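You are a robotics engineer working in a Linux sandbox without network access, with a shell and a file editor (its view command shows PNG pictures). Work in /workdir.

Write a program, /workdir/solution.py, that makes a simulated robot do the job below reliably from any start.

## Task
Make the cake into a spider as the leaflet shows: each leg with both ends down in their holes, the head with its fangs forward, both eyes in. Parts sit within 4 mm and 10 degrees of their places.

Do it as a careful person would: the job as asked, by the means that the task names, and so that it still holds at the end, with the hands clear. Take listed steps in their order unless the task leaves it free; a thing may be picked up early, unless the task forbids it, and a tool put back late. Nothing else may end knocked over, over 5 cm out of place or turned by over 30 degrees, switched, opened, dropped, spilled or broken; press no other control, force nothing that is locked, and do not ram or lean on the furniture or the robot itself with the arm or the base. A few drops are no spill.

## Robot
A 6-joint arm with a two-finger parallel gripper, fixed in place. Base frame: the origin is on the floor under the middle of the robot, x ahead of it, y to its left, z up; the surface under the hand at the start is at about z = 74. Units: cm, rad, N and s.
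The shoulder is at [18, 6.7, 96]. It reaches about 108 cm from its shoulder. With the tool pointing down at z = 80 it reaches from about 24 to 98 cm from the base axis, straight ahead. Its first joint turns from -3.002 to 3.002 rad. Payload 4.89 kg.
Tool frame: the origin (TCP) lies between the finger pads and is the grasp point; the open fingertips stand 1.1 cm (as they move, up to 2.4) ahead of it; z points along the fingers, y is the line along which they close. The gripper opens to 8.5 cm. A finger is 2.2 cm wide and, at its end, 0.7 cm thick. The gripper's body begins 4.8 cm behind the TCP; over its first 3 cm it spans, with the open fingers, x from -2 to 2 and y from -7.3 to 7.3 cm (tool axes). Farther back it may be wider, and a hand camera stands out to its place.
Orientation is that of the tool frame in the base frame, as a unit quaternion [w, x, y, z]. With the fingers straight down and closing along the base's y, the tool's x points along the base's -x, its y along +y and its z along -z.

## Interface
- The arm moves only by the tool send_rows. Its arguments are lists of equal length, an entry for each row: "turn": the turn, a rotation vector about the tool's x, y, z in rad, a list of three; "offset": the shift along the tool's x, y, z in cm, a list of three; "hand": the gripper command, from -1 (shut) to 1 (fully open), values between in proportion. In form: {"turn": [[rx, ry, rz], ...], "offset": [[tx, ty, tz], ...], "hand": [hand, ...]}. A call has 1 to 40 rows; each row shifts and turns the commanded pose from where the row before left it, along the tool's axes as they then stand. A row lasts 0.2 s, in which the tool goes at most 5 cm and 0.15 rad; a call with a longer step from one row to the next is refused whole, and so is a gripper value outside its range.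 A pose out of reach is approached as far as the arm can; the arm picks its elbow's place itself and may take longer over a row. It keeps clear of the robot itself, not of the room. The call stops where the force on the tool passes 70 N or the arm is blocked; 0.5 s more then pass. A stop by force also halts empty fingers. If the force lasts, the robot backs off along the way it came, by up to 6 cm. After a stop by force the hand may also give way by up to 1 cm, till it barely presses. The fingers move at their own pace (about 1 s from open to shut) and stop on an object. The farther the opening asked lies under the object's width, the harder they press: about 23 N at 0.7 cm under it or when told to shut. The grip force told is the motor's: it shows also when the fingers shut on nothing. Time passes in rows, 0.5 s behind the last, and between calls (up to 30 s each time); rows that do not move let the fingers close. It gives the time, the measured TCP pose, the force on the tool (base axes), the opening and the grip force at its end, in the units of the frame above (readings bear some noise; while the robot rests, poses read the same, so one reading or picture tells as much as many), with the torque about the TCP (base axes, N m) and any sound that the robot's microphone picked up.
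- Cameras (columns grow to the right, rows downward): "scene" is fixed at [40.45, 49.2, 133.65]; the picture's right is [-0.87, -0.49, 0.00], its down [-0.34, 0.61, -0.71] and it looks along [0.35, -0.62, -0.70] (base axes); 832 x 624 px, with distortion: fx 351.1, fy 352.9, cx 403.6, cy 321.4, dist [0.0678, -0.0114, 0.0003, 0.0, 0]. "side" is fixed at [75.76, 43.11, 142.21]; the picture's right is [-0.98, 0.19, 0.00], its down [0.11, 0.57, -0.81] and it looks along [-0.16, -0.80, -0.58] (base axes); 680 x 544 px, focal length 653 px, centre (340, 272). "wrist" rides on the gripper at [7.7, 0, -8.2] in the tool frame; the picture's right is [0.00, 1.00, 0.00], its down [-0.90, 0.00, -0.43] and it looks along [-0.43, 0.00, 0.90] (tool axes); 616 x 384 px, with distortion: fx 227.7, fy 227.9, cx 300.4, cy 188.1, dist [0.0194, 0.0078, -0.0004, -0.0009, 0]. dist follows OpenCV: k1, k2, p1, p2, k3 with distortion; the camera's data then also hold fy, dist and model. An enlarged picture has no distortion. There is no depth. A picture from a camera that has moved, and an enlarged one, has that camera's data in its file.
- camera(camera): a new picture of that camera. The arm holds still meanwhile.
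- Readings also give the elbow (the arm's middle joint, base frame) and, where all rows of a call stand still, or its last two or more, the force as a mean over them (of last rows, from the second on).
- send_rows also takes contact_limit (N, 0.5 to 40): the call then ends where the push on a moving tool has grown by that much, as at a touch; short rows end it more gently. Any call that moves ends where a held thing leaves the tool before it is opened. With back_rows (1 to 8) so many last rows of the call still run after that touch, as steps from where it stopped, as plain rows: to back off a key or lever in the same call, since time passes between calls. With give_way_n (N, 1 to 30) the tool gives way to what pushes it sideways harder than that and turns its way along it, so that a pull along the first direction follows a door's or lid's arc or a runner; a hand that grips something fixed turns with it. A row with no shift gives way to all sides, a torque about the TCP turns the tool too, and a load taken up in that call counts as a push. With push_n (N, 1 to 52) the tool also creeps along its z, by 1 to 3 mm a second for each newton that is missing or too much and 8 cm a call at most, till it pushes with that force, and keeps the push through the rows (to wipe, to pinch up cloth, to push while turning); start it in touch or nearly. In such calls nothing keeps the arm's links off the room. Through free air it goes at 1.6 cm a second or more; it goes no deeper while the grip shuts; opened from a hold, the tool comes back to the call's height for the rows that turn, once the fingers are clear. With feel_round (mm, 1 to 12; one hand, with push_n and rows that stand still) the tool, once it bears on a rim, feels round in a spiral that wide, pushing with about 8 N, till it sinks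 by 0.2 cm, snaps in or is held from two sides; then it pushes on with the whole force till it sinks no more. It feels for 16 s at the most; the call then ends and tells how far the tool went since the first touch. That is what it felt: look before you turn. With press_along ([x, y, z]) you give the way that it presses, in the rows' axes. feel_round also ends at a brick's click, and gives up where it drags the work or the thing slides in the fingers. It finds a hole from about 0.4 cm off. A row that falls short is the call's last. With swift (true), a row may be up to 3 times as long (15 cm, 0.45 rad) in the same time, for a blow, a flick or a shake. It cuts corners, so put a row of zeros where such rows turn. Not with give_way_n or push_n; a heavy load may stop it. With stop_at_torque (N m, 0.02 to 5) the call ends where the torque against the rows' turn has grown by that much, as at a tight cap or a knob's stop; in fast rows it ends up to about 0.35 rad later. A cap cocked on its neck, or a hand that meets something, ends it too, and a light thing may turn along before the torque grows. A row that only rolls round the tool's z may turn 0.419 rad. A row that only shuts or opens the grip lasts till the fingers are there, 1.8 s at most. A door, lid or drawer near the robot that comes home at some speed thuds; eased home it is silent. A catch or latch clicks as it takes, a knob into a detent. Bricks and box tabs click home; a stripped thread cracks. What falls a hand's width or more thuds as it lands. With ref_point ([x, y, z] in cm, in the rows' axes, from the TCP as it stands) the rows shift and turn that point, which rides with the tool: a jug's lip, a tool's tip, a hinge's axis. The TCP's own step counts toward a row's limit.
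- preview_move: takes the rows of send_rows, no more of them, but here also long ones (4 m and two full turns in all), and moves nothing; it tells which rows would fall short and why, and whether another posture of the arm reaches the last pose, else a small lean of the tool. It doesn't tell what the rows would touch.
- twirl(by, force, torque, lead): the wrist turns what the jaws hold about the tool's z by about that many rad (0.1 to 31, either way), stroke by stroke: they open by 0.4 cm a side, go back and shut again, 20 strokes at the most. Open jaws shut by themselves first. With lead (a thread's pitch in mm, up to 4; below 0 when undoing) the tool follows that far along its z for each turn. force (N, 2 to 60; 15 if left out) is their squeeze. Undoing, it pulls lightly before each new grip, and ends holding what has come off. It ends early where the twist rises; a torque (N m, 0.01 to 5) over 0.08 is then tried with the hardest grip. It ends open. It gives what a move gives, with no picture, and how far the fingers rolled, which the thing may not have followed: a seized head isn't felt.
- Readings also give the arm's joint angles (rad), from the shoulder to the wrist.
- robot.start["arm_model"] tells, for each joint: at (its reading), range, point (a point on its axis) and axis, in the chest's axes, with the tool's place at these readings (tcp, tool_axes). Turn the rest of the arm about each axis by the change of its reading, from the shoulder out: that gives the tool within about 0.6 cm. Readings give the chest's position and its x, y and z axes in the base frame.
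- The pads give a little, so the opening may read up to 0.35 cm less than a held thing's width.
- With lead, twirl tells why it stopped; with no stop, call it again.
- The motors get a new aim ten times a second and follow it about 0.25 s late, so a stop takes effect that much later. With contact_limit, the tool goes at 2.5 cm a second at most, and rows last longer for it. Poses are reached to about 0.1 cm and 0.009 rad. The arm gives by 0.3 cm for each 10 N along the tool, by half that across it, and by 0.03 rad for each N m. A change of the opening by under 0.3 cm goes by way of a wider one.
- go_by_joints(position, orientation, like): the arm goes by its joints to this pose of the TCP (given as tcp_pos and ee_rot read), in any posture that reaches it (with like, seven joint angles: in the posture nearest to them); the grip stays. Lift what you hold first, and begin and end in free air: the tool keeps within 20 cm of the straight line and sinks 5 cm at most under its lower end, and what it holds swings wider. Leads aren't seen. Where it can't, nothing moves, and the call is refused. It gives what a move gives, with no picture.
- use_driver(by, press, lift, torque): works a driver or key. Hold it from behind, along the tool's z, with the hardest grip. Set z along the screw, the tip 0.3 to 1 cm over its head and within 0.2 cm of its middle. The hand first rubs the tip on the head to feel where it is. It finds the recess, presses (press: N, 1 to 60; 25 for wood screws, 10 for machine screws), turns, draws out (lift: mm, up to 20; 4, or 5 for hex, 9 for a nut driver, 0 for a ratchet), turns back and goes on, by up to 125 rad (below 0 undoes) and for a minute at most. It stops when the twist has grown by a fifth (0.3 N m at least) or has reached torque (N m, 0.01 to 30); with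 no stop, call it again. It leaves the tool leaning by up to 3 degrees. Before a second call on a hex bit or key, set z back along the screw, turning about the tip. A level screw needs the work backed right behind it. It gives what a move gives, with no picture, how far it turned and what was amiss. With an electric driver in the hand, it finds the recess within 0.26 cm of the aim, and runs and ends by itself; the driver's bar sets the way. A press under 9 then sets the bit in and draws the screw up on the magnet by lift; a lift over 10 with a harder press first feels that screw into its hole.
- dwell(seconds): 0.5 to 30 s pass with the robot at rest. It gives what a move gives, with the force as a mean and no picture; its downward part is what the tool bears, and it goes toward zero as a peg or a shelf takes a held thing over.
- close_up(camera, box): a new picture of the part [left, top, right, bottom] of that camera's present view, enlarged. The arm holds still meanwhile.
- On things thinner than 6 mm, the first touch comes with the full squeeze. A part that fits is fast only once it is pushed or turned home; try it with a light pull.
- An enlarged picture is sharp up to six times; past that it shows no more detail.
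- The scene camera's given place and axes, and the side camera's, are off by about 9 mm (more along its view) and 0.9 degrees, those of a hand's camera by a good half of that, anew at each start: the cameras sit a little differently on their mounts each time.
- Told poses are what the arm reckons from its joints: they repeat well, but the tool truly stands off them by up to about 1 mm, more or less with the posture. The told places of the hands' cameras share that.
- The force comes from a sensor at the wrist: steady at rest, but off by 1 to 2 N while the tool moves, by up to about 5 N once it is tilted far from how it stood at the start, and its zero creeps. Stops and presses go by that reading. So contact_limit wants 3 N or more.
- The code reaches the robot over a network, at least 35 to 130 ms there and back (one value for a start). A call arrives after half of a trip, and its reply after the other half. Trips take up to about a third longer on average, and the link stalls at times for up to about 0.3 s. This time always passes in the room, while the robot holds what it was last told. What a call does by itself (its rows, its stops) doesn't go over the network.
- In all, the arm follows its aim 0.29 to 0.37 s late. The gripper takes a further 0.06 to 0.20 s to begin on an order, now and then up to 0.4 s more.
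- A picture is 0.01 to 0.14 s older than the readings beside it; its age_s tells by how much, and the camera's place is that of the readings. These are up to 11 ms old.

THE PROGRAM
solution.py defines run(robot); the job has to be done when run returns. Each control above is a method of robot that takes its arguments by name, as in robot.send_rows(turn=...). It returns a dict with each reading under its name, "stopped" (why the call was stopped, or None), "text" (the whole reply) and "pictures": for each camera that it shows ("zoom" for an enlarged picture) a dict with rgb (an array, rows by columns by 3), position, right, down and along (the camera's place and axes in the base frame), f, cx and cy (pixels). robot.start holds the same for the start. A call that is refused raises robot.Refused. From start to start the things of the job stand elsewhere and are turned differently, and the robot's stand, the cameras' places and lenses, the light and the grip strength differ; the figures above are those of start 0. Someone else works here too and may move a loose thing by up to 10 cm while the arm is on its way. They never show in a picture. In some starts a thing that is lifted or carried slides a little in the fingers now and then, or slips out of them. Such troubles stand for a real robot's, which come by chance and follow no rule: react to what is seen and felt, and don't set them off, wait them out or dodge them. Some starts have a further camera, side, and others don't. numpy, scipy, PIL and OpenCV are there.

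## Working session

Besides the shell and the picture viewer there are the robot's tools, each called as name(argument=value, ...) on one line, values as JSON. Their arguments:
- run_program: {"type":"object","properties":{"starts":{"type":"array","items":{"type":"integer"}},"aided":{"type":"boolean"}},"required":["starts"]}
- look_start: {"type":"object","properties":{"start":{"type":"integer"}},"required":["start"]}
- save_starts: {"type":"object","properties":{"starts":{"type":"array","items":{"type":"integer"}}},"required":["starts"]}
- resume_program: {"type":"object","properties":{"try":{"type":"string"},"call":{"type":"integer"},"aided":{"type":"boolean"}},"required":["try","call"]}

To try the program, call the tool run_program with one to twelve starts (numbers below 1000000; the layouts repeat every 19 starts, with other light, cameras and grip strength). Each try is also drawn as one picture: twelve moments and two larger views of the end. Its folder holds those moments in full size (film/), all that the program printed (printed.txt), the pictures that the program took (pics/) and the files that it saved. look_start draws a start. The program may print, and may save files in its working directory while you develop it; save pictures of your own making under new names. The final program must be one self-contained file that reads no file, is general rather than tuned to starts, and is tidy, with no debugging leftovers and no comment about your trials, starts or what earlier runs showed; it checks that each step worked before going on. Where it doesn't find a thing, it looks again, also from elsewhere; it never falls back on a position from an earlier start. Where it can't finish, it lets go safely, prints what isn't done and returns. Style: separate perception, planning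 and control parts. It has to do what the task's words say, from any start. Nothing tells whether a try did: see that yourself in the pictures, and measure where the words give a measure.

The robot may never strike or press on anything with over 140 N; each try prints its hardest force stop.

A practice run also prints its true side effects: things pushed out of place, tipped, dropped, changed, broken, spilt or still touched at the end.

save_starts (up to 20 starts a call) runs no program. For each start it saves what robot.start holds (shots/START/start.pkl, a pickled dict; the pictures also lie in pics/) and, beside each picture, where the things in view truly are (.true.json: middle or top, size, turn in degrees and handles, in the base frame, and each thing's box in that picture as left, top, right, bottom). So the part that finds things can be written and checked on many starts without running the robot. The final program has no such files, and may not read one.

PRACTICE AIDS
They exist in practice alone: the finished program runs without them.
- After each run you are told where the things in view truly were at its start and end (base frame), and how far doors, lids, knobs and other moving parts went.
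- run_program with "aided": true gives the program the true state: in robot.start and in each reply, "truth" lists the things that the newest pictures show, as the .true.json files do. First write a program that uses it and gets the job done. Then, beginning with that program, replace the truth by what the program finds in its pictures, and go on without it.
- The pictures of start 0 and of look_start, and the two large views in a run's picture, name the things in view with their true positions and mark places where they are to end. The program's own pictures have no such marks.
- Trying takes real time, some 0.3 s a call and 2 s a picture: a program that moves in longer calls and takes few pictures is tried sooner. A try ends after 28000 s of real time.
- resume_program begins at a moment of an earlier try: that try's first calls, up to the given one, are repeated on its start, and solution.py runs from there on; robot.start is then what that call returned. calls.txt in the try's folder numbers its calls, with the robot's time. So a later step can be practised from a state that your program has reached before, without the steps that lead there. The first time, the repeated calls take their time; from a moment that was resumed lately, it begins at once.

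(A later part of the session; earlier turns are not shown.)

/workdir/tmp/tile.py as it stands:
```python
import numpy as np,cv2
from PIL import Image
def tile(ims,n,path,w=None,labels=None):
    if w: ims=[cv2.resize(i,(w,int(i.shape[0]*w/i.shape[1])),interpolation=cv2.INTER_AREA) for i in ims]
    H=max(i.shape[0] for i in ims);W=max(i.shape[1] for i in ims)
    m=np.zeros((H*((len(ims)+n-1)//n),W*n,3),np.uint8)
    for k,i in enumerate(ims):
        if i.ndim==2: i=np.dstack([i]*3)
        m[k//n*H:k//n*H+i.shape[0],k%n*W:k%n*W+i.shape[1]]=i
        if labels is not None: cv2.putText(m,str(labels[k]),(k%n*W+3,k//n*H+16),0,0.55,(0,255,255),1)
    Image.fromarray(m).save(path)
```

View /workdir/tmp/a.png

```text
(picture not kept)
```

```bash
cd /workdir; ls . runs tmp
```

```text
.:
pics
runs
shots
solution.py
start0
tmp

runs:
002_start0
003_start0
004_start3
005_start3
006_start2

tmp:
a.png
all.txt
arm2.py
b.png
ba1.py
ba2.py
ba3.py
ba4.py
base.py
c.png
fit0.py
lay.py
m2.py
m_scene.png
m_side.png
m_wrist.png
mont.py
par_cam.pkl
par_tcp.pkl
tile.py
```

```bash
cd /workdir; python3 - <<'E'
import json,numpy as np,cv2
from PIL import Image
def L(n):
    j=json.load(open(f'runs/002_start0/pics/{n}.json')); return np.array(Image.open(f'runs/002_start0/pics/{n}.png').convert('L')).astype(np.float32),j
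for a,b in (('000_side','002_zoom'),('000_side','004_zoom'),('001_zoom','002_zoom'),('006_wrist','007_zoom'),('010_wrist','011_zoom')):
    A,ja=L(a);B,jb=L(b)
    K=lambda j:np.array([[j['f'],0,j['cx']],[0,j.get('fy',j['f']),j['cy']],[0,0,1]])
    mx,my=cv2.initUndistortRectifyMap(K(ja),np.array(ja.get('dist',[0]*5),float),None,K(jb),B.shape[::-1],cv2.CV_32FC1)
    W=cv2.remap(A,mx,my,cv2.INTER_CUBIC); s=jb['f']/ja['f']
    m=((mx>2)&(my>2)&(mx<A.shape[1]-3)&(my<A.shape[0]-3)).astype(np.uint8)
    _,T=cv2.findTransformECC(cv2.GaussianBlur(B,(0,0),s*.6),W,np.eye(2,3,dtype=np.float32),cv2.MOTION_TRANSLATION,(3,100,1e-7),m,1)
    print(a,b,round(s,2),T[:,2],'edge-convention would give',-(s-1)/2)
E
```

```text
000_side 002_zoom 4.86 [-1.6330539 -1.678963 ] edge-convention would give -1.928680746862565
000_side 004_zoom 4.53 [-1.6854007 -2.0680664] edge-convention would give -1.766758494031221
001_zoom 002_zoom 2.59 [-0.49244404 -0.70687366] edge-convention would give -0.7946887492861223
006_wrist 007_zoom 2.02 [-0.1620748 -0.4596796] edge-convention would give -0.5107597716293368
010_wrist 011_zoom 2.02 [-0.38685006 -0.74228895] edge-convention would give -0.5107597716293368
```

```bash
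cd /workdir; ls; ls tmp runs; cat tmp/base.py; cat tmp/arm2.py; cat tmp/fit0.py
```

```text
pics
runs
shots
solution.py
start0
tmp
runs:
002_start0
003_start0
004_start3
005_start3
006_start2

tmp:
a.png
all.txt
arm2.py
b.png
ba1.py
ba2.py
ba3.py
ba4.py
base.py
c.png
fit0.py
lay.py
m2.py
m_scene.png
m_side.png
m_wrist.png
mont.py
par_cam.pkl
par_tcp.pkl
tile.py
import numpy as np, cv2, pickle, time
from scipy.spatial.transform import Rotation as Rot, Slerp
from PIL import Image
def q2R(q): return Rot.from_quat([q[1],q[2],q[3],q[0]]).as_matrix()
def down(yaw):
    # tool x along heading yaw, z down
    x=np.array([np.cos(yaw),np.sin(yaw),0]); z=np.array([0,0,-1.]); return np.column_stack([x,np.cross(z,x),z])
CAM=np.array([7.7,0,-8.2])
class Arm:
    def __init__(s,robot):
        s.r=robot; s.last=robot.start; s.hand=1.0
    @property
    def p(s): return np.array(s.last['tcp_pos'])
    @property
    def R(s): return q2R(s.last['ee_rot'])
    def rows(s,p,R,step=4.5,rs=0.14):
        p0,R0=s.p,s.R
        rv=Rot.from_matrix(R0.T@R).as_rotvec()
        n=int(max(1,np.ceil(np.linalg.norm(p-p0)/step),np.ceil(np.linalg.norm(rv)/rs)))
        T=[];O=[]
        for i in range(n):
            Ri=R0@Rot.from_rotvec(rv*i/n).as_matrix()
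            T.append((rv/n).tolist()); O.append((Ri.T@(p-p0)/n).tolist())
        return T,O
    def move(s,p,R=None,hand=None,step=4.5,rs=0.14,**kw):
        if R is None: R=s.R
        if hand is not None: s.hand=hand
        T,O=s.rows(np.array(p,float),R,step,rs)
        for i in range(0,len(T),40):
            s.last=s.r.send_rows(turn=T[i:i+40],offset=O[i:i+40],hand=[s.hand]*len(T[i:i+40]),**kw)
        return s.last
    def grip(s,h):
        s.hand=h
        s.last=s.r.send_rows(turn=[[0,0,0]],offset=[[0,0,0]],hand=[h]); return s.last
def save(name,obj):
    pickle.dump(obj,open(name+'.pkl','wb'))
CAMR=np.array([[0,1,0],[-0.9022,0,-0.4312],[-0.4312,0,0.9022]]).T
def view_pose(target,yaw,tilt,dist,row_ang=0.0):
    """tool pose such that ray at row_ang (rad, + = down in picture) hits target at dist; tilt about tool y"""
    R=down(yaw)@Rot.from_rotvec([0,tilt,0]).as_matrix()
    d=R@CAMR@np.array([0,np.sin(row_ang),np.cos(row_ang)])
    c=np.array(target)-dist*d
    return c-R@CAM,R
def proj(pic,P):
    P=np.atleast_2d(P)-pic['position']
    X=np.stack([P@pic['right'],P@pic['down'],P@pic['along']],1)
    x=X[:,:2]/X[:,2:]
    if 'dist' in pic:
        k1,k2,p1,p2,k3=pic['dist']; r2=(x**2).sum(1); g=1+k1*r2+k2*r2**2+k3*r2**3
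        x=np.stack([x[:,0]*g+2*p1*x[:,0]*x[:,1]+p2*(r2+2*x[:,0]**2),x[:,1]*g+p1*(r2+2*x[:,1]**2)+2*p2*x[:,0]*x[:,1]],1)
    return x*[pic['f'],pic.get('fy',pic['f'])]+[pic['cx'],pic['cy']]
def wrist_now(a):
    w=dict(a.r.start['pictures']['wrist']); R0=q2R(a.r.start['ee_rot']); p0=np.array(a.r.start['tcp_pos'])
    T=a.R@R0.T
    for k in('right','down','along'): w[k]=T@w[k]
    w['position']=a.p+T@(w['position']-p0); return w
def zoom(a,target,rad,cam='wrist'):
    w=wrist_now(a) if cam=='wrist' else a.r.start['pictures'][cam]
    u=proj(w,target)[0]; h=rad*w['f']/((np.array(target)-w['position'])@w['along']); H,W=w['rgb'].shape[:2]
    hw=h*W/H
    box=[int(max(0,u[0]-hw)),int(max(0,u[1]-h)),int(min(W,u[0]+hw)),int(min(H,u[1]+h))]
    r=a.r.close_up(camera=cam,box=box); pic=dict(r['pictures']['zoom']); pic['tcp']=np.array(r.get('tcp_pos',a.p)); pic['q']=r.get('ee_rot',a.last['ee_rot']); pic['joints']=a.last['joint angles']; pic['keys']=list(r); pic['box']=box
    return pic
def tool(yaw,lean=(0,0)):
    return Rot.from_rotvec([lean[0],lean[1],0]).as_matrix()@down(yaw)
def split(R,p):
    z=R[:,2]; ax=np.cross([0,0,-1.],z); s=np.linalg.norm(ax); lean=ax/max(s,1e-9)*np.arctan2(s,-z[2])
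    x=Rot.from_rotvec(-lean).apply(R[:,0]); yaw=np.arctan2(x[1],x[0])
    mid=np.arctan2(p[1],p[0])-np.arcsin(min(1,15/np.hypot(p[0],p[1])))+np.pi
    return np.array([mid+(yaw-mid+np.pi)%(2*np.pi)-np.pi,lean[0],lean[1]])
class Arm2(Arm):
    def rows(s,p,R,step=4.5,rs=0.14):
        p0,R0=s.p,s.R; a0,a1=split(R0,p0),split(R,p)
        n=int(max(1,np.ceil(1.5*np.linalg.norm(p-p0)/step),np.ceil(1.5*np.linalg.norm(a1-a0)/rs)))
        t=np.arange(n+1)/n; t=t*t*(3-2*t); T=[];O=[]
        Rs=[tool(*(lambda a:(a[0],a[1:]))(a0+k*(a1-a0))) for k in t]
        for i in range(n):
            T.append(Rot.from_matrix(Rs[i].T@Rs[i+1]).as_rotvec().tolist()); O.append((Rs[i].T@(p-p0)*(t[i+1]-t[i])).tolist())
        return T+[[0,0,0]]*2,O+[[0,0,0]]*2
def hv(w): return w/4.26-1
exec(open('/workdir/tmp/base.py').read())
import sys; sys.path.insert(0,'/workdir/tmp')
from tile import *
from scipy.optimize import least_squares
from scipy.ndimage import map_coordinates, gaussian_filter1d
np.set_printoptions(suppress=True,linewidth=200,precision=3)
def unit(v): return v/np.linalg.norm(v,axis=-1,keepdims=True)
NOMR=Rot.from_rotvec([0,-np.arcsin(0.4308),0]).as_matrix()@np.array([[0,-1,0],[1,0,0],[0,0,1.]])
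NOMP=np.array([7.68,0,-8.2])
class V:
    def __init__(s,pic,src='cam'):
        s.rgb=pic['rgb']; s.f=pic['f']; s.c=np.array([pic['cx'],pic['cy']])
        if src=='cam':
            s.R0=Rot.from_matrix(np.column_stack([pic['right'],pic['down'],pic['along']])).as_matrix(); s.p0=np.array(pic['position'])
        else:
            R=q2R(pic['q']); s.R0=R@NOMR; s.p0=pic['tcp']+R@NOMP
        s.setcal(np.zeros(6))
        im=s.rgb.astype(np.float32)
        s.ch={'v':cv2.GaussianBlur(im.mean(2),(0,0),.7),'o':cv2.GaussianBlur(im[...,0]-im[...,2],(0,0),.7),'g':cv2.GaussianBlur(im[...,1]-.5*im[...,0]-.5*im[...,2],(0,0),.7),'r':cv2.GaussianBlur(im[...,0],(0,0),.7),'b':cv2.GaussianBlur(im[...,2],(0,0),.7)}
        s.ch['lv']=40*np.log(s.ch['v']+10)
        s.ch['p']=-s.ch['g']
    def setcal(s,c): s.p=s.p0+s.R0@c[:3]; s.R=s.R0@Rot.from_rotvec(c[3:]).as_matrix()
    def proj(s,P):
        X=(P-s.p)@s.R; return X[...,:2]/X[...,2:]*s.f+s.c
    def measure(s,P,M,ch,L,sign=1,thr=1.5):
        u=s.proj(P); n=unit((M@s.R)[:,:2]); t=np.arange(-L-2,L+2.01,.5)
        pts=u[:,None]+t[None,:,None]*n[:,None]
        pr=map_coordinates(s.ch[ch],[pts[...,1],pts[...,0]],order=1,mode='nearest')
        g=gaussian_filter1d(pr,1.5,axis=1,order=1)*2
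        g=np.abs(g) if sign==0 else g*sign
        k=np.argmax(g[:,4:-4],1)+4; i=np.arange(len(k)); a,b,c=g[i,k-1],g[i,k],g[i,k+1]
        d=t[k]+.25*(a-c)/np.minimum(a-2*b+c,-1e-6)
        H,W=s.rgb.shape[:2]
        ok=(b>thr)&(b>=a)&(b>=c)&(u[:,0]>3)&(u[:,1]>3)&(u[:,0]<W-4)&(u[:,1]<H-4)
        return u+d[:,None]*n,n,ok
def circle(c,r,n,eye,a0=0,a1=2*np.pi):
    a=a0+(np.arange(n)+.5)/n*(a1-a0); N=np.stack([np.cos(a),np.sin(a),0*a],1); P=np.array(c)+r*N
    return crease(P,np.cross([0,0,1],N),N,eye)
def crease(P,T,N,eye):
    M=unit(np.cross(P-eye,T)); return P,M*np.sign((M*N).sum(1))[:,None]
def seg(a,b,n,N,eye):
    a,b=np.array(a,float),np.array(b,float); t=((np.arange(n)+.5)/n)[:,None]
    return crease(a+t*(b-a),np.tile(b-a,(n,1)),np.tile(N,(n,1)),eye)
def pose(x,y,z,yaw): return Rot.from_rotvec([0,0,yaw]).as_matrix(),np.array([x,y,z])
def fit(views,model,x0,free,Ls,prior=None,draw=None,percam=0):
    """model(par,view)-> list of (P,M,ch,sign,mask) in world"""
    par=dict(x0); 
    def setv(par):
        for i,v in enumerate(views): v.setcal(np.array([par.get(k,0) for k in('cx','cy','cz','rx','ry','rz')]))
    for L in Ls:
        setv(par); obs=[]
        for v in views:
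            o=[]
            for P,M,ch,sg,mask in model(par,v):
                u,n,ok=v.measure(P,M,ch,L,sg); o.append((u,n,ok&mask))
            obs.append([np.concatenate(z) for z in zip(*o)]+[np.concatenate([[j]*len(z[0]) for j,z in enumerate(o)])])
        def res(x,split=False):
            p=dict(par); p.update(zip(free,x)); setv(p); r=[]
            for v,(u,n,ok,_) in zip(views,obs):
                P=np.concatenate([m[0] for m in model(p,v)]); r.append(((v.proj(P)-u)*n).sum(1)[ok])
            if split: return r
            return np.concatenate(r+[[ (p[k]-m)/sd for k,(m,sd) in (prior or {}).items()]])
        s=least_squares(res,[par[k] for k in free],loss='soft_l1' if L>4 else 'cauchy',f_scale=max(.4,L/6),x_scale='jac',max_nfev=12)
        par.update(zip(free,s.x)); r=res(s.x,True)
    print('med res',np.array([np.median(abs(x)) for x in r]),[len(x) for x in r])
    if draw:
        ims=[]
        for v,(u,n,ok,_) in zip(views,obs):
            im=cv2.resize(v.rgb,None,fx=2,fy=2,interpolation=cv2.INTER_CUBIC)
            for P,M,ch,sg,mask in model(par,v):
                for q in v.proj(P[mask]): cv2.circle(im,tuple(np.round((q*2+.5)*8).astype(int)),8,(0,255,255),-1,cv2.LINE_AA,3)
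            ims.append(im)
        draw(ims)
    return par
def rod(a,b,r,n,eye,t0=0,t1=1):
    a,b=np.array(a,float),np.array(b,float); d=unit(b-a); w=eye-a; w=w-d*(w@d); D=np.linalg.norm(w); w/=D; s=np.cross(d,w)
    t=(t0+(np.arange(n)+.5)/n*(t1-t0))[:,None]; P=[];M=[]
    for sg in(1,-1):
        N=w*r/D+sg*s*np.sqrt(1-(r/D)**2); P.append(a+t*(b-a)+r*N); M.append(np.tile(N,(n,1)))
    return np.concatenate(P),np.concatenate(M)
def ball(c,r,n,eye):
    c=np.array(c,float); w=eye-c; D=np.linalg.norm(w); w/=D; s=unit(np.cross(w,[.3,.9,.1])); t=np.cross(w,s); a=np.arange(n)[:,None]/n*2*np.pi
    N=w*r/D+np.sqrt(1-(r/D)**2)*(np.cos(a)*s+np.sin(a)*t); return c+r*N,N
```

```bash
cd /workdir; cat tmp/ba2.py; cat tmp/tile.py; cat solution.py | head -150
```

```text
exec(open('/workdir/tmp/fit0.py').read())
g=pickle.load(open('runs/003_start0/geo.pkl','rb'))
x0=dict(x=64.5,y=-33.3,yaw=np.radians(135),zb=75.5,zc=80.2,R=6.5,ccx=1.0,bw=15,bh=11,rin=.5,rout=.68,ch=.2,sx=4.8,sa=.5,sb=.75,cx=0,cy=0,cz=0,rx=0,ry=0,rz=0,rinb=.5)
for i,(a,l) in enumerate([(58,12.9),(86,11.1),(114,11.1),(142,12.9)]):
    a=np.radians(a); x0.update({f'hx{i}':1+5.3*np.cos(a),f'hy{i}':5.3*np.sin(a),f'fx{i}':1+l*np.cos(a),f'fy{i}':l*np.sin(a)})
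def model(p,v):
    R,t=pose(p['x'],p['y'],0,p['yaw']); e=R.T@(v.p-t); out=[]
    def add(PM,ch,sg,mask=None):
        P,M=PM; out.append((P@R.T+t,M@R.T,ch,sg,np.ones(len(P),bool) if mask is None else mask))
    def free(P): # not hidden by the cake
        k=(p['zc']-P[:,2])/(e[2]-P[:,2]); Q=P+k[:,None]*(e-P); return np.hypot(Q[:,0]-p['ccx'],Q[:,1])>p['R']+.2
    P,M=circle([p['ccx'],0,p['zc']],p['R'],90,e); N=P-[p['ccx'],0,p['zc']]; add((P,M),'r',1,((e-P)*N).sum(1)<0)
    w,h=p['bw'],p['bh']
    for a,b,N in (([h,-12],[h,12],[1,0,0]),([-h,-12],[-h,12],[-1,0,0]),([-8,w],[8,w],[0,1,0]),([-8,-w],[8,-w],[0,-1,0])):
        P,M=seg(a+[p['zb']],b+[p['zb']],25,N,e); add((P,M),'o',-1,((e-P)@N<0)&free(P))
    for i in range(4):
        for s in(1,-1):
            add(circle([p[f'hx{i}'],s*p[f'hy{i}'],p['zc']-p['ch']],p['rin'],12,e),'v',1)
            P,M=circle([p[f'fx{i}'],s*p[f'fy{i}'],p['zb']-p['ch']],p['rinb'],12,e); add((P,M),'o',1,free(P))
    z=p['zc']-p['ch']; a,b=p['sa'],p['sb']
    for s in(1,-1):
        add(seg([p['sx']+s*a,-b*.8,z],[p['sx']+s*a,b*.8,z],6,[s,0,0],e),'v',1)
        add(seg([p['sx']-a*.7,s*b,z],[p['sx']+a*.7,s*b,z],4,[0,s,0],e),'v',1)
    return out
if __name__=='__main__':
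  for src in('cam','tcp'):
    views=[V(p,src) for p in g['cake']]
    par=fit(views,model,x0,['x','y','yaw','zb','zc','ccx','cx','cy','cz','rx','ry','rz'],[14,8,5])
    par=fit(views,model,par,[k for k in x0 if k!='rout'],[5,3,2.5],draw=lambda ims:tile([ims[i] for i in(0,3,5,10)],2,'tmp/a.png',900))
    print({k:round(float(v),4) for k,v in par.items()},np.degrees(par['yaw']))
    for i in range(4):
        h=np.array([par[f'hx{i}']-par['ccx'],par[f'hy{i}']]);f=np.array([par[f'fx{i}']-par['ccx'],par[f'fy{i}']])
        print(np.linalg.norm(h),np.degrees(np.arctan2(h[1],h[0])),np.linalg.norm(f),np.degrees(np.arctan2(f[1],f[0])),np.linalg.norm(f-h))
    pickle.dump(par,open(f'tmp/par_{src}.pkl','wb'))
import numpy as np,cv2
from PIL import Image
def tile(ims,n,path,w=None,labels=None):
    if w: ims=[cv2.resize(i,(w,int(i.shape[0]*w/i.shape[1])),interpolation=cv2.INTER_AREA) for i in ims]
    H=max(i.shape[0] for i in ims);W=max(i.shape[1] for i in ims)
    m=np.zeros((H*((len(ims)+n-1)//n),W*n,3),np.uint8)
    for k,i in enumerate(ims):
        if i.ndim==2: i=np.dstack([i]*3)
        m[k//n*H:k//n*H+i.shape[0],k%n*W:k%n*W+i.shape[1]]=i
        if labels is not None: cv2.putText(m,str(labels[k]),(k%n*W+3,k//n*H+16),0,0.55,(0,255,255),1)
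    Image.fromarray(m).save(path)
import numpy as np, cv2, pickle, time
from scipy.spatial.transform import Rotation as Rot, Slerp
from PIL import Image
def q2R(q): return Rot.from_quat([q[1],q[2],q[3],q[0]]).as_matrix()
def down(yaw):
    # tool x along heading yaw, z down
    x=np.array([np.cos(yaw),np.sin(yaw),0]); z=np.array([0,0,-1.]); return np.column_stack([x,np.cross(z,x),z])
CAM=np.array([7.7,0,-8.2])
class Arm:
    def __init__(s,robot):
        s.r=robot; s.last=robot.start; s.hand=1.0
    @property
    def p(s): return np.array(s.last['tcp_pos'])
    @property
    def R(s): return q2R(s.last['ee_rot'])
    def rows(s,p,R,step=4.5,rs=0.14):
        p0,R0=s.p,s.R
        rv=Rot.from_matrix(R0.T@R).as_rotvec()
        n=int(max(1,np.ceil(np.linalg.norm(p-p0)/step),np.ceil(np.linalg.norm(rv)/rs)))
        T=[];O=[]
        for i in range(n):
            Ri=R0@Rot.from_rotvec(rv*i/n).as_matrix()
            T.append((rv/n).tolist()); O.append((Ri.T@(p-p0)/n).tolist())
        return T,O
    def move(s,p,R=None,hand=None,step=4.5,rs=0.14,**kw):
        if R is None: R=s.R
        if hand is not None: s.hand=hand
        T,O=s.rows(np.array(p,float),R,step,rs)
        for i in range(0,len(T),40):
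            s.last=s.r.send_rows(turn=T[i:i+40],offset=O[i:i+40],hand=[s.hand]*len(T[i:i+40]),**kw)
        return s.last
    def grip(s,h):
        s.hand=h
        s.last=s.r.send_rows(turn=[[0,0,0]],offset=[[0,0,0]],hand=[h]); return s.last
def save(name,obj):
    pickle.dump(obj,open(name+'.pkl','wb'))
CAMR=np.array([[0,1,0],[-0.9022,0,-0.4312],[-0.4312,0,0.9022]]).T
def view_pose(target,yaw,tilt,dist,row_ang=0.0):
    """tool pose such that ray at row_ang (rad, + = down in picture) hits target at dist; tilt about tool y"""
    R=down(yaw)@Rot.from_rotvec([0,tilt,0]).as_matrix()
    d=R@CAMR@np.array([0,np.sin(row_ang),np.cos(row_ang)])
    c=np.array(target)-dist*d
    return c-R@CAM,R
def proj(pic,P):
    P=np.atleast_2d(P)-pic['position']
    X=np.stack([P@pic['right'],P@pic['down'],P@pic['along']],1)
    x=X[:,:2]/X[:,2:]
    if 'dist' in pic:
        k1,k2,p1,p2,k3=pic['dist']; r2=(x**2).sum(1); g=1+k1*r2+k2*r2**2+k3*r2**3
        x=np.stack([x[:,0]*g+2*p1*x[:,0]*x[:,1]+p2*(r2+2*x[:,0]**2),x[:,1]*g+p1*(r2+2*x[:,1]**2)+2*p2*x[:,0]*x[:,1]],1)
    return x*[pic['f'],pic.get('fy',pic['f'])]+[pic['cx'],pic['cy']]
def wrist_now(a):
    w=dict(a.r.start['pictures']['wrist']); R0=q2R(a.r.start['ee_rot']); p0=np.array(a.r.start['tcp_pos'])
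    T=a.R@R0.T
    for k in('right','down','along'): w[k]=T@w[k]
    w['position']=a.p+T@(w['position']-p0); return w
def zoom(a,target,rad,cam='wrist'):
    w=wrist_now(a) if cam=='wrist' else a.r.start['pictures'][cam]
    u=proj(w,target)[0]; h=rad*w['f']/((np.array(target)-w['position'])@w['along']); H,W=w['rgb'].shape[:2]
    hw=h*W/H
    box=[int(max(0,u[0]-hw)),int(max(0,u[1]-h)),int(min(W,u[0]+hw)),int(min(H,u[1]+h))]
    r=a.r.close_up(camera=cam,box=box); pic=dict(r['pictures']['zoom']); pic['tcp']=np.array(r.get('tcp_pos',a.p)); pic['q']=r.get('ee_rot',a.last['ee_rot']); pic['joints']=a.last['joint angles']; pic['keys']=list(r); pic['box']=box
    return pic
def tool(yaw,lean=(0,0)):
    return Rot.from_rotvec([lean[0],lean[1],0]).as_matrix()@down(yaw)
def split(R,p):
    z=R[:,2]; ax=np.cross([0,0,-1.],z); s=np.linalg.norm(ax); lean=ax/max(s,1e-9)*np.arctan2(s,-z[2])
    x=Rot.from_rotvec(-lean).apply(R[:,0]); yaw=np.arctan2(x[1],x[0])
    mid=np.arctan2(p[1],p[0])-np.arcsin(min(1,15/np.hypot(p[0],p[1])))+np.pi
    return np.array([mid+(yaw-mid+np.pi)%(2*np.pi)-np.pi,lean[0],lean[1]])
class Arm2(Arm):
    def rows(s,p,R,step=4.5,rs=0.14):
        p0,R0=s.p,s.R; a0,a1=split(R0,p0),split(R,p)
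        n=int(max(1,np.ceil(1.5*np.linalg.norm(p-p0)/step),np.ceil(1.5*np.linalg.norm(a1-a0)/rs)))
        t=np.arange(n+1)/n; t=t*t*(3-2*t); T=[];O=[]
        Rs=[tool(*(lambda a:(a[0],a[1:]))(a0+k*(a1-a0))) for k in t]
        for i in range(n):
            T.append(Rot.from_matrix(Rs[i].T@Rs[i+1]).as_rotvec().tolist()); O.append((Rs[i].T@(p-p0)*(t[i+1]-t[i])).tolist())
        return T+[[0,0,0]]*2,O+[[0,0,0]]*2
def hv(w): return w/4.26-1
def run(robot):
    a=Arm2(robot); out=[]
    T=robot.start['truth']; B=[t for t in T if t['name']=='cake board'][0]
    by=np.radians(B['yaw']-90); fw=np.array([np.cos(by),np.sin(by),0]); C=np.array(B['centre'])*[1,1,0]+1.2*fw+[0,0,80.2]
    def log(tag,r,tgt=None): print(tag,None if tgt is None else (np.array(r['tcp_pos'])-tgt).round(2),r['ft_force'],r['opening'],r['finger_force'],(r['stopped'] or '')[:60],end=' | ')
    def near(name,P,r):
        c=[t for t in r['truth'] if t['name']==name]
        if not c: return None
        t=min(c,key=lambda t:np.linalg.norm(np.array(t['centre'])-P)); return t['centre'],t['yaw'],t['tilt']
    def snap(tag,P,rad,cam):
        z=zoom(a,P,rad,cam); z['tag']=tag; out.append(z)
    W=iter([1.65,1.6,1.55,1.5,1.45,1.4,1.3,1.15])
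    for name,kx,kz,span,angs in (('short chocolate leg',3.15,3.43,5.65,[86,114,-86,-114]),('long chocolate leg',4.05,4.53,7.25,[58,142,-58,-142])):
        for t,ang in zip([t for t in T if t['name']==name],angs):
            w=next(W); print('\nW',w,t['centre'])
            y=np.radians(t['yaw']); d=np.array([np.cos(y),np.sin(y),0])
            K=np.array(t['centre'])*[1,1,0]+(kx-span/2)*d+[0,0,80.2+kz]; G=K+[0,0,1.5]; R=down(y)
            a.move(G+[0,0,9],R,hand=hv(3.2)); a.move(G,R,step=2)
            a.grip(hv(2.1)); log('grip',a.grip(hv(w)),G); log('dw',robot.dwell(seconds=1))
            log('lift',a.move(G+[0,0,2.5],R,step=.5)); 
            a.move(G+[0,0,9],R)
            y=by+np.radians(ang); d=np.array([np.cos(y),np.sin(y),0]); K=C+(5.3+kx)*d+[0,0,kz]; G=K+[0,0,1.5]; R=down(y)
            a.move(G+[0,0,9],R); log('hover',a.move(G+[0,0,2.2],R),G)
            snap(f'hover {w}',K+[0,0,-2],5,'wrist'); r=robot.camera(camera='wrist'); print('\n   truth',near(name,K,r),(C+(5.3+span/2)*d).round(2),round(np.degrees(y)))
            log('down',a.move(G+[0,0,.1],R,step=.25,contact_limit=3),G)
            log('open',a.grip(hv(3.0)),G)
            a.move(G+[0,0,9],R); r=robot.camera(camera='wrist'); print('\n   truth',near(name,K,r))
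    t=[t for t in T if 'head' in t['name']][0]; y=np.radians(t['yaw']-90); H=np.array(t['centre'])*[1,1,0]+[0,0,t['foot_top_z'][1]]
    G=H+[0,0,-1.4+2.1]; R=down(y+np.radians(45)); a.move(G+[0,0,20],R,hand=hv(6.5)); a.move(G,R,step=2); a.grip(hv(5.4)); log('grip',a.grip(hv(4.85)),G)
    a.move(G+[0,0,20],R); H=C+4*fw+[0,0,2.1]; G=H+[0,0,.7]; R=down(by+np.radians(45)); a.move(G+[0,0,15],R); log('hover',a.move(G+[0,0,2.6],R),G); snap('hover',H+[0,0,2.6],4,'wrist');snap('hover',H+[0,0,2.6],5,'side')
    log('down',a.move(G,R,step=.25,contact_limit=3),G); snap('in',H,8,'side'); log('open',a.grip(hv(5.7)),G); a.move(G+[0,0,12],R); r=robot.camera(camera='wrist'); print('\n   truth',near(t['name'],H,r),H)
    for t,s,w in zip([t for t in T if 'eye' in t['name']],(1,-1),(1.78,1.7)):
        G=np.array(t['centre'])*[1,1,0]+[0,0,75.5+2.35]; R=down(by+np.pi/2); a.move(G+[0,0,18],R,hand=hv(3.5)); a.move(G,R,step=2); a.grip(hv(2.4)); log('grip',a.grip(hv(w)),G)
        a.move(G+[0,0,18],R); E=H+.2*fw+s*1.15*np.cross([0,0,1],fw); G=E+[0,0,.3+2.35]; a.move(G+[0,0,12],R); log('hover',a.move(G+[0,0,2],R),G); snap('hover',E+[0,0,2],3,'wrist');snap('hover',E+[0,0,2],5,'side')
        log('down',a.move(G-[0,0,.2],R,step=.25,contact_limit=3),G); log('open',a.grip(hv(3)),G); a.move(G+[0,0,12],R); r=robot.camera(camera='wrist'); print('\n   truth',near(t['name'],E,r),E)
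    snap('end',C,12,'side'); snap('end',C,12,'wrist')
    save('geo',out)
```

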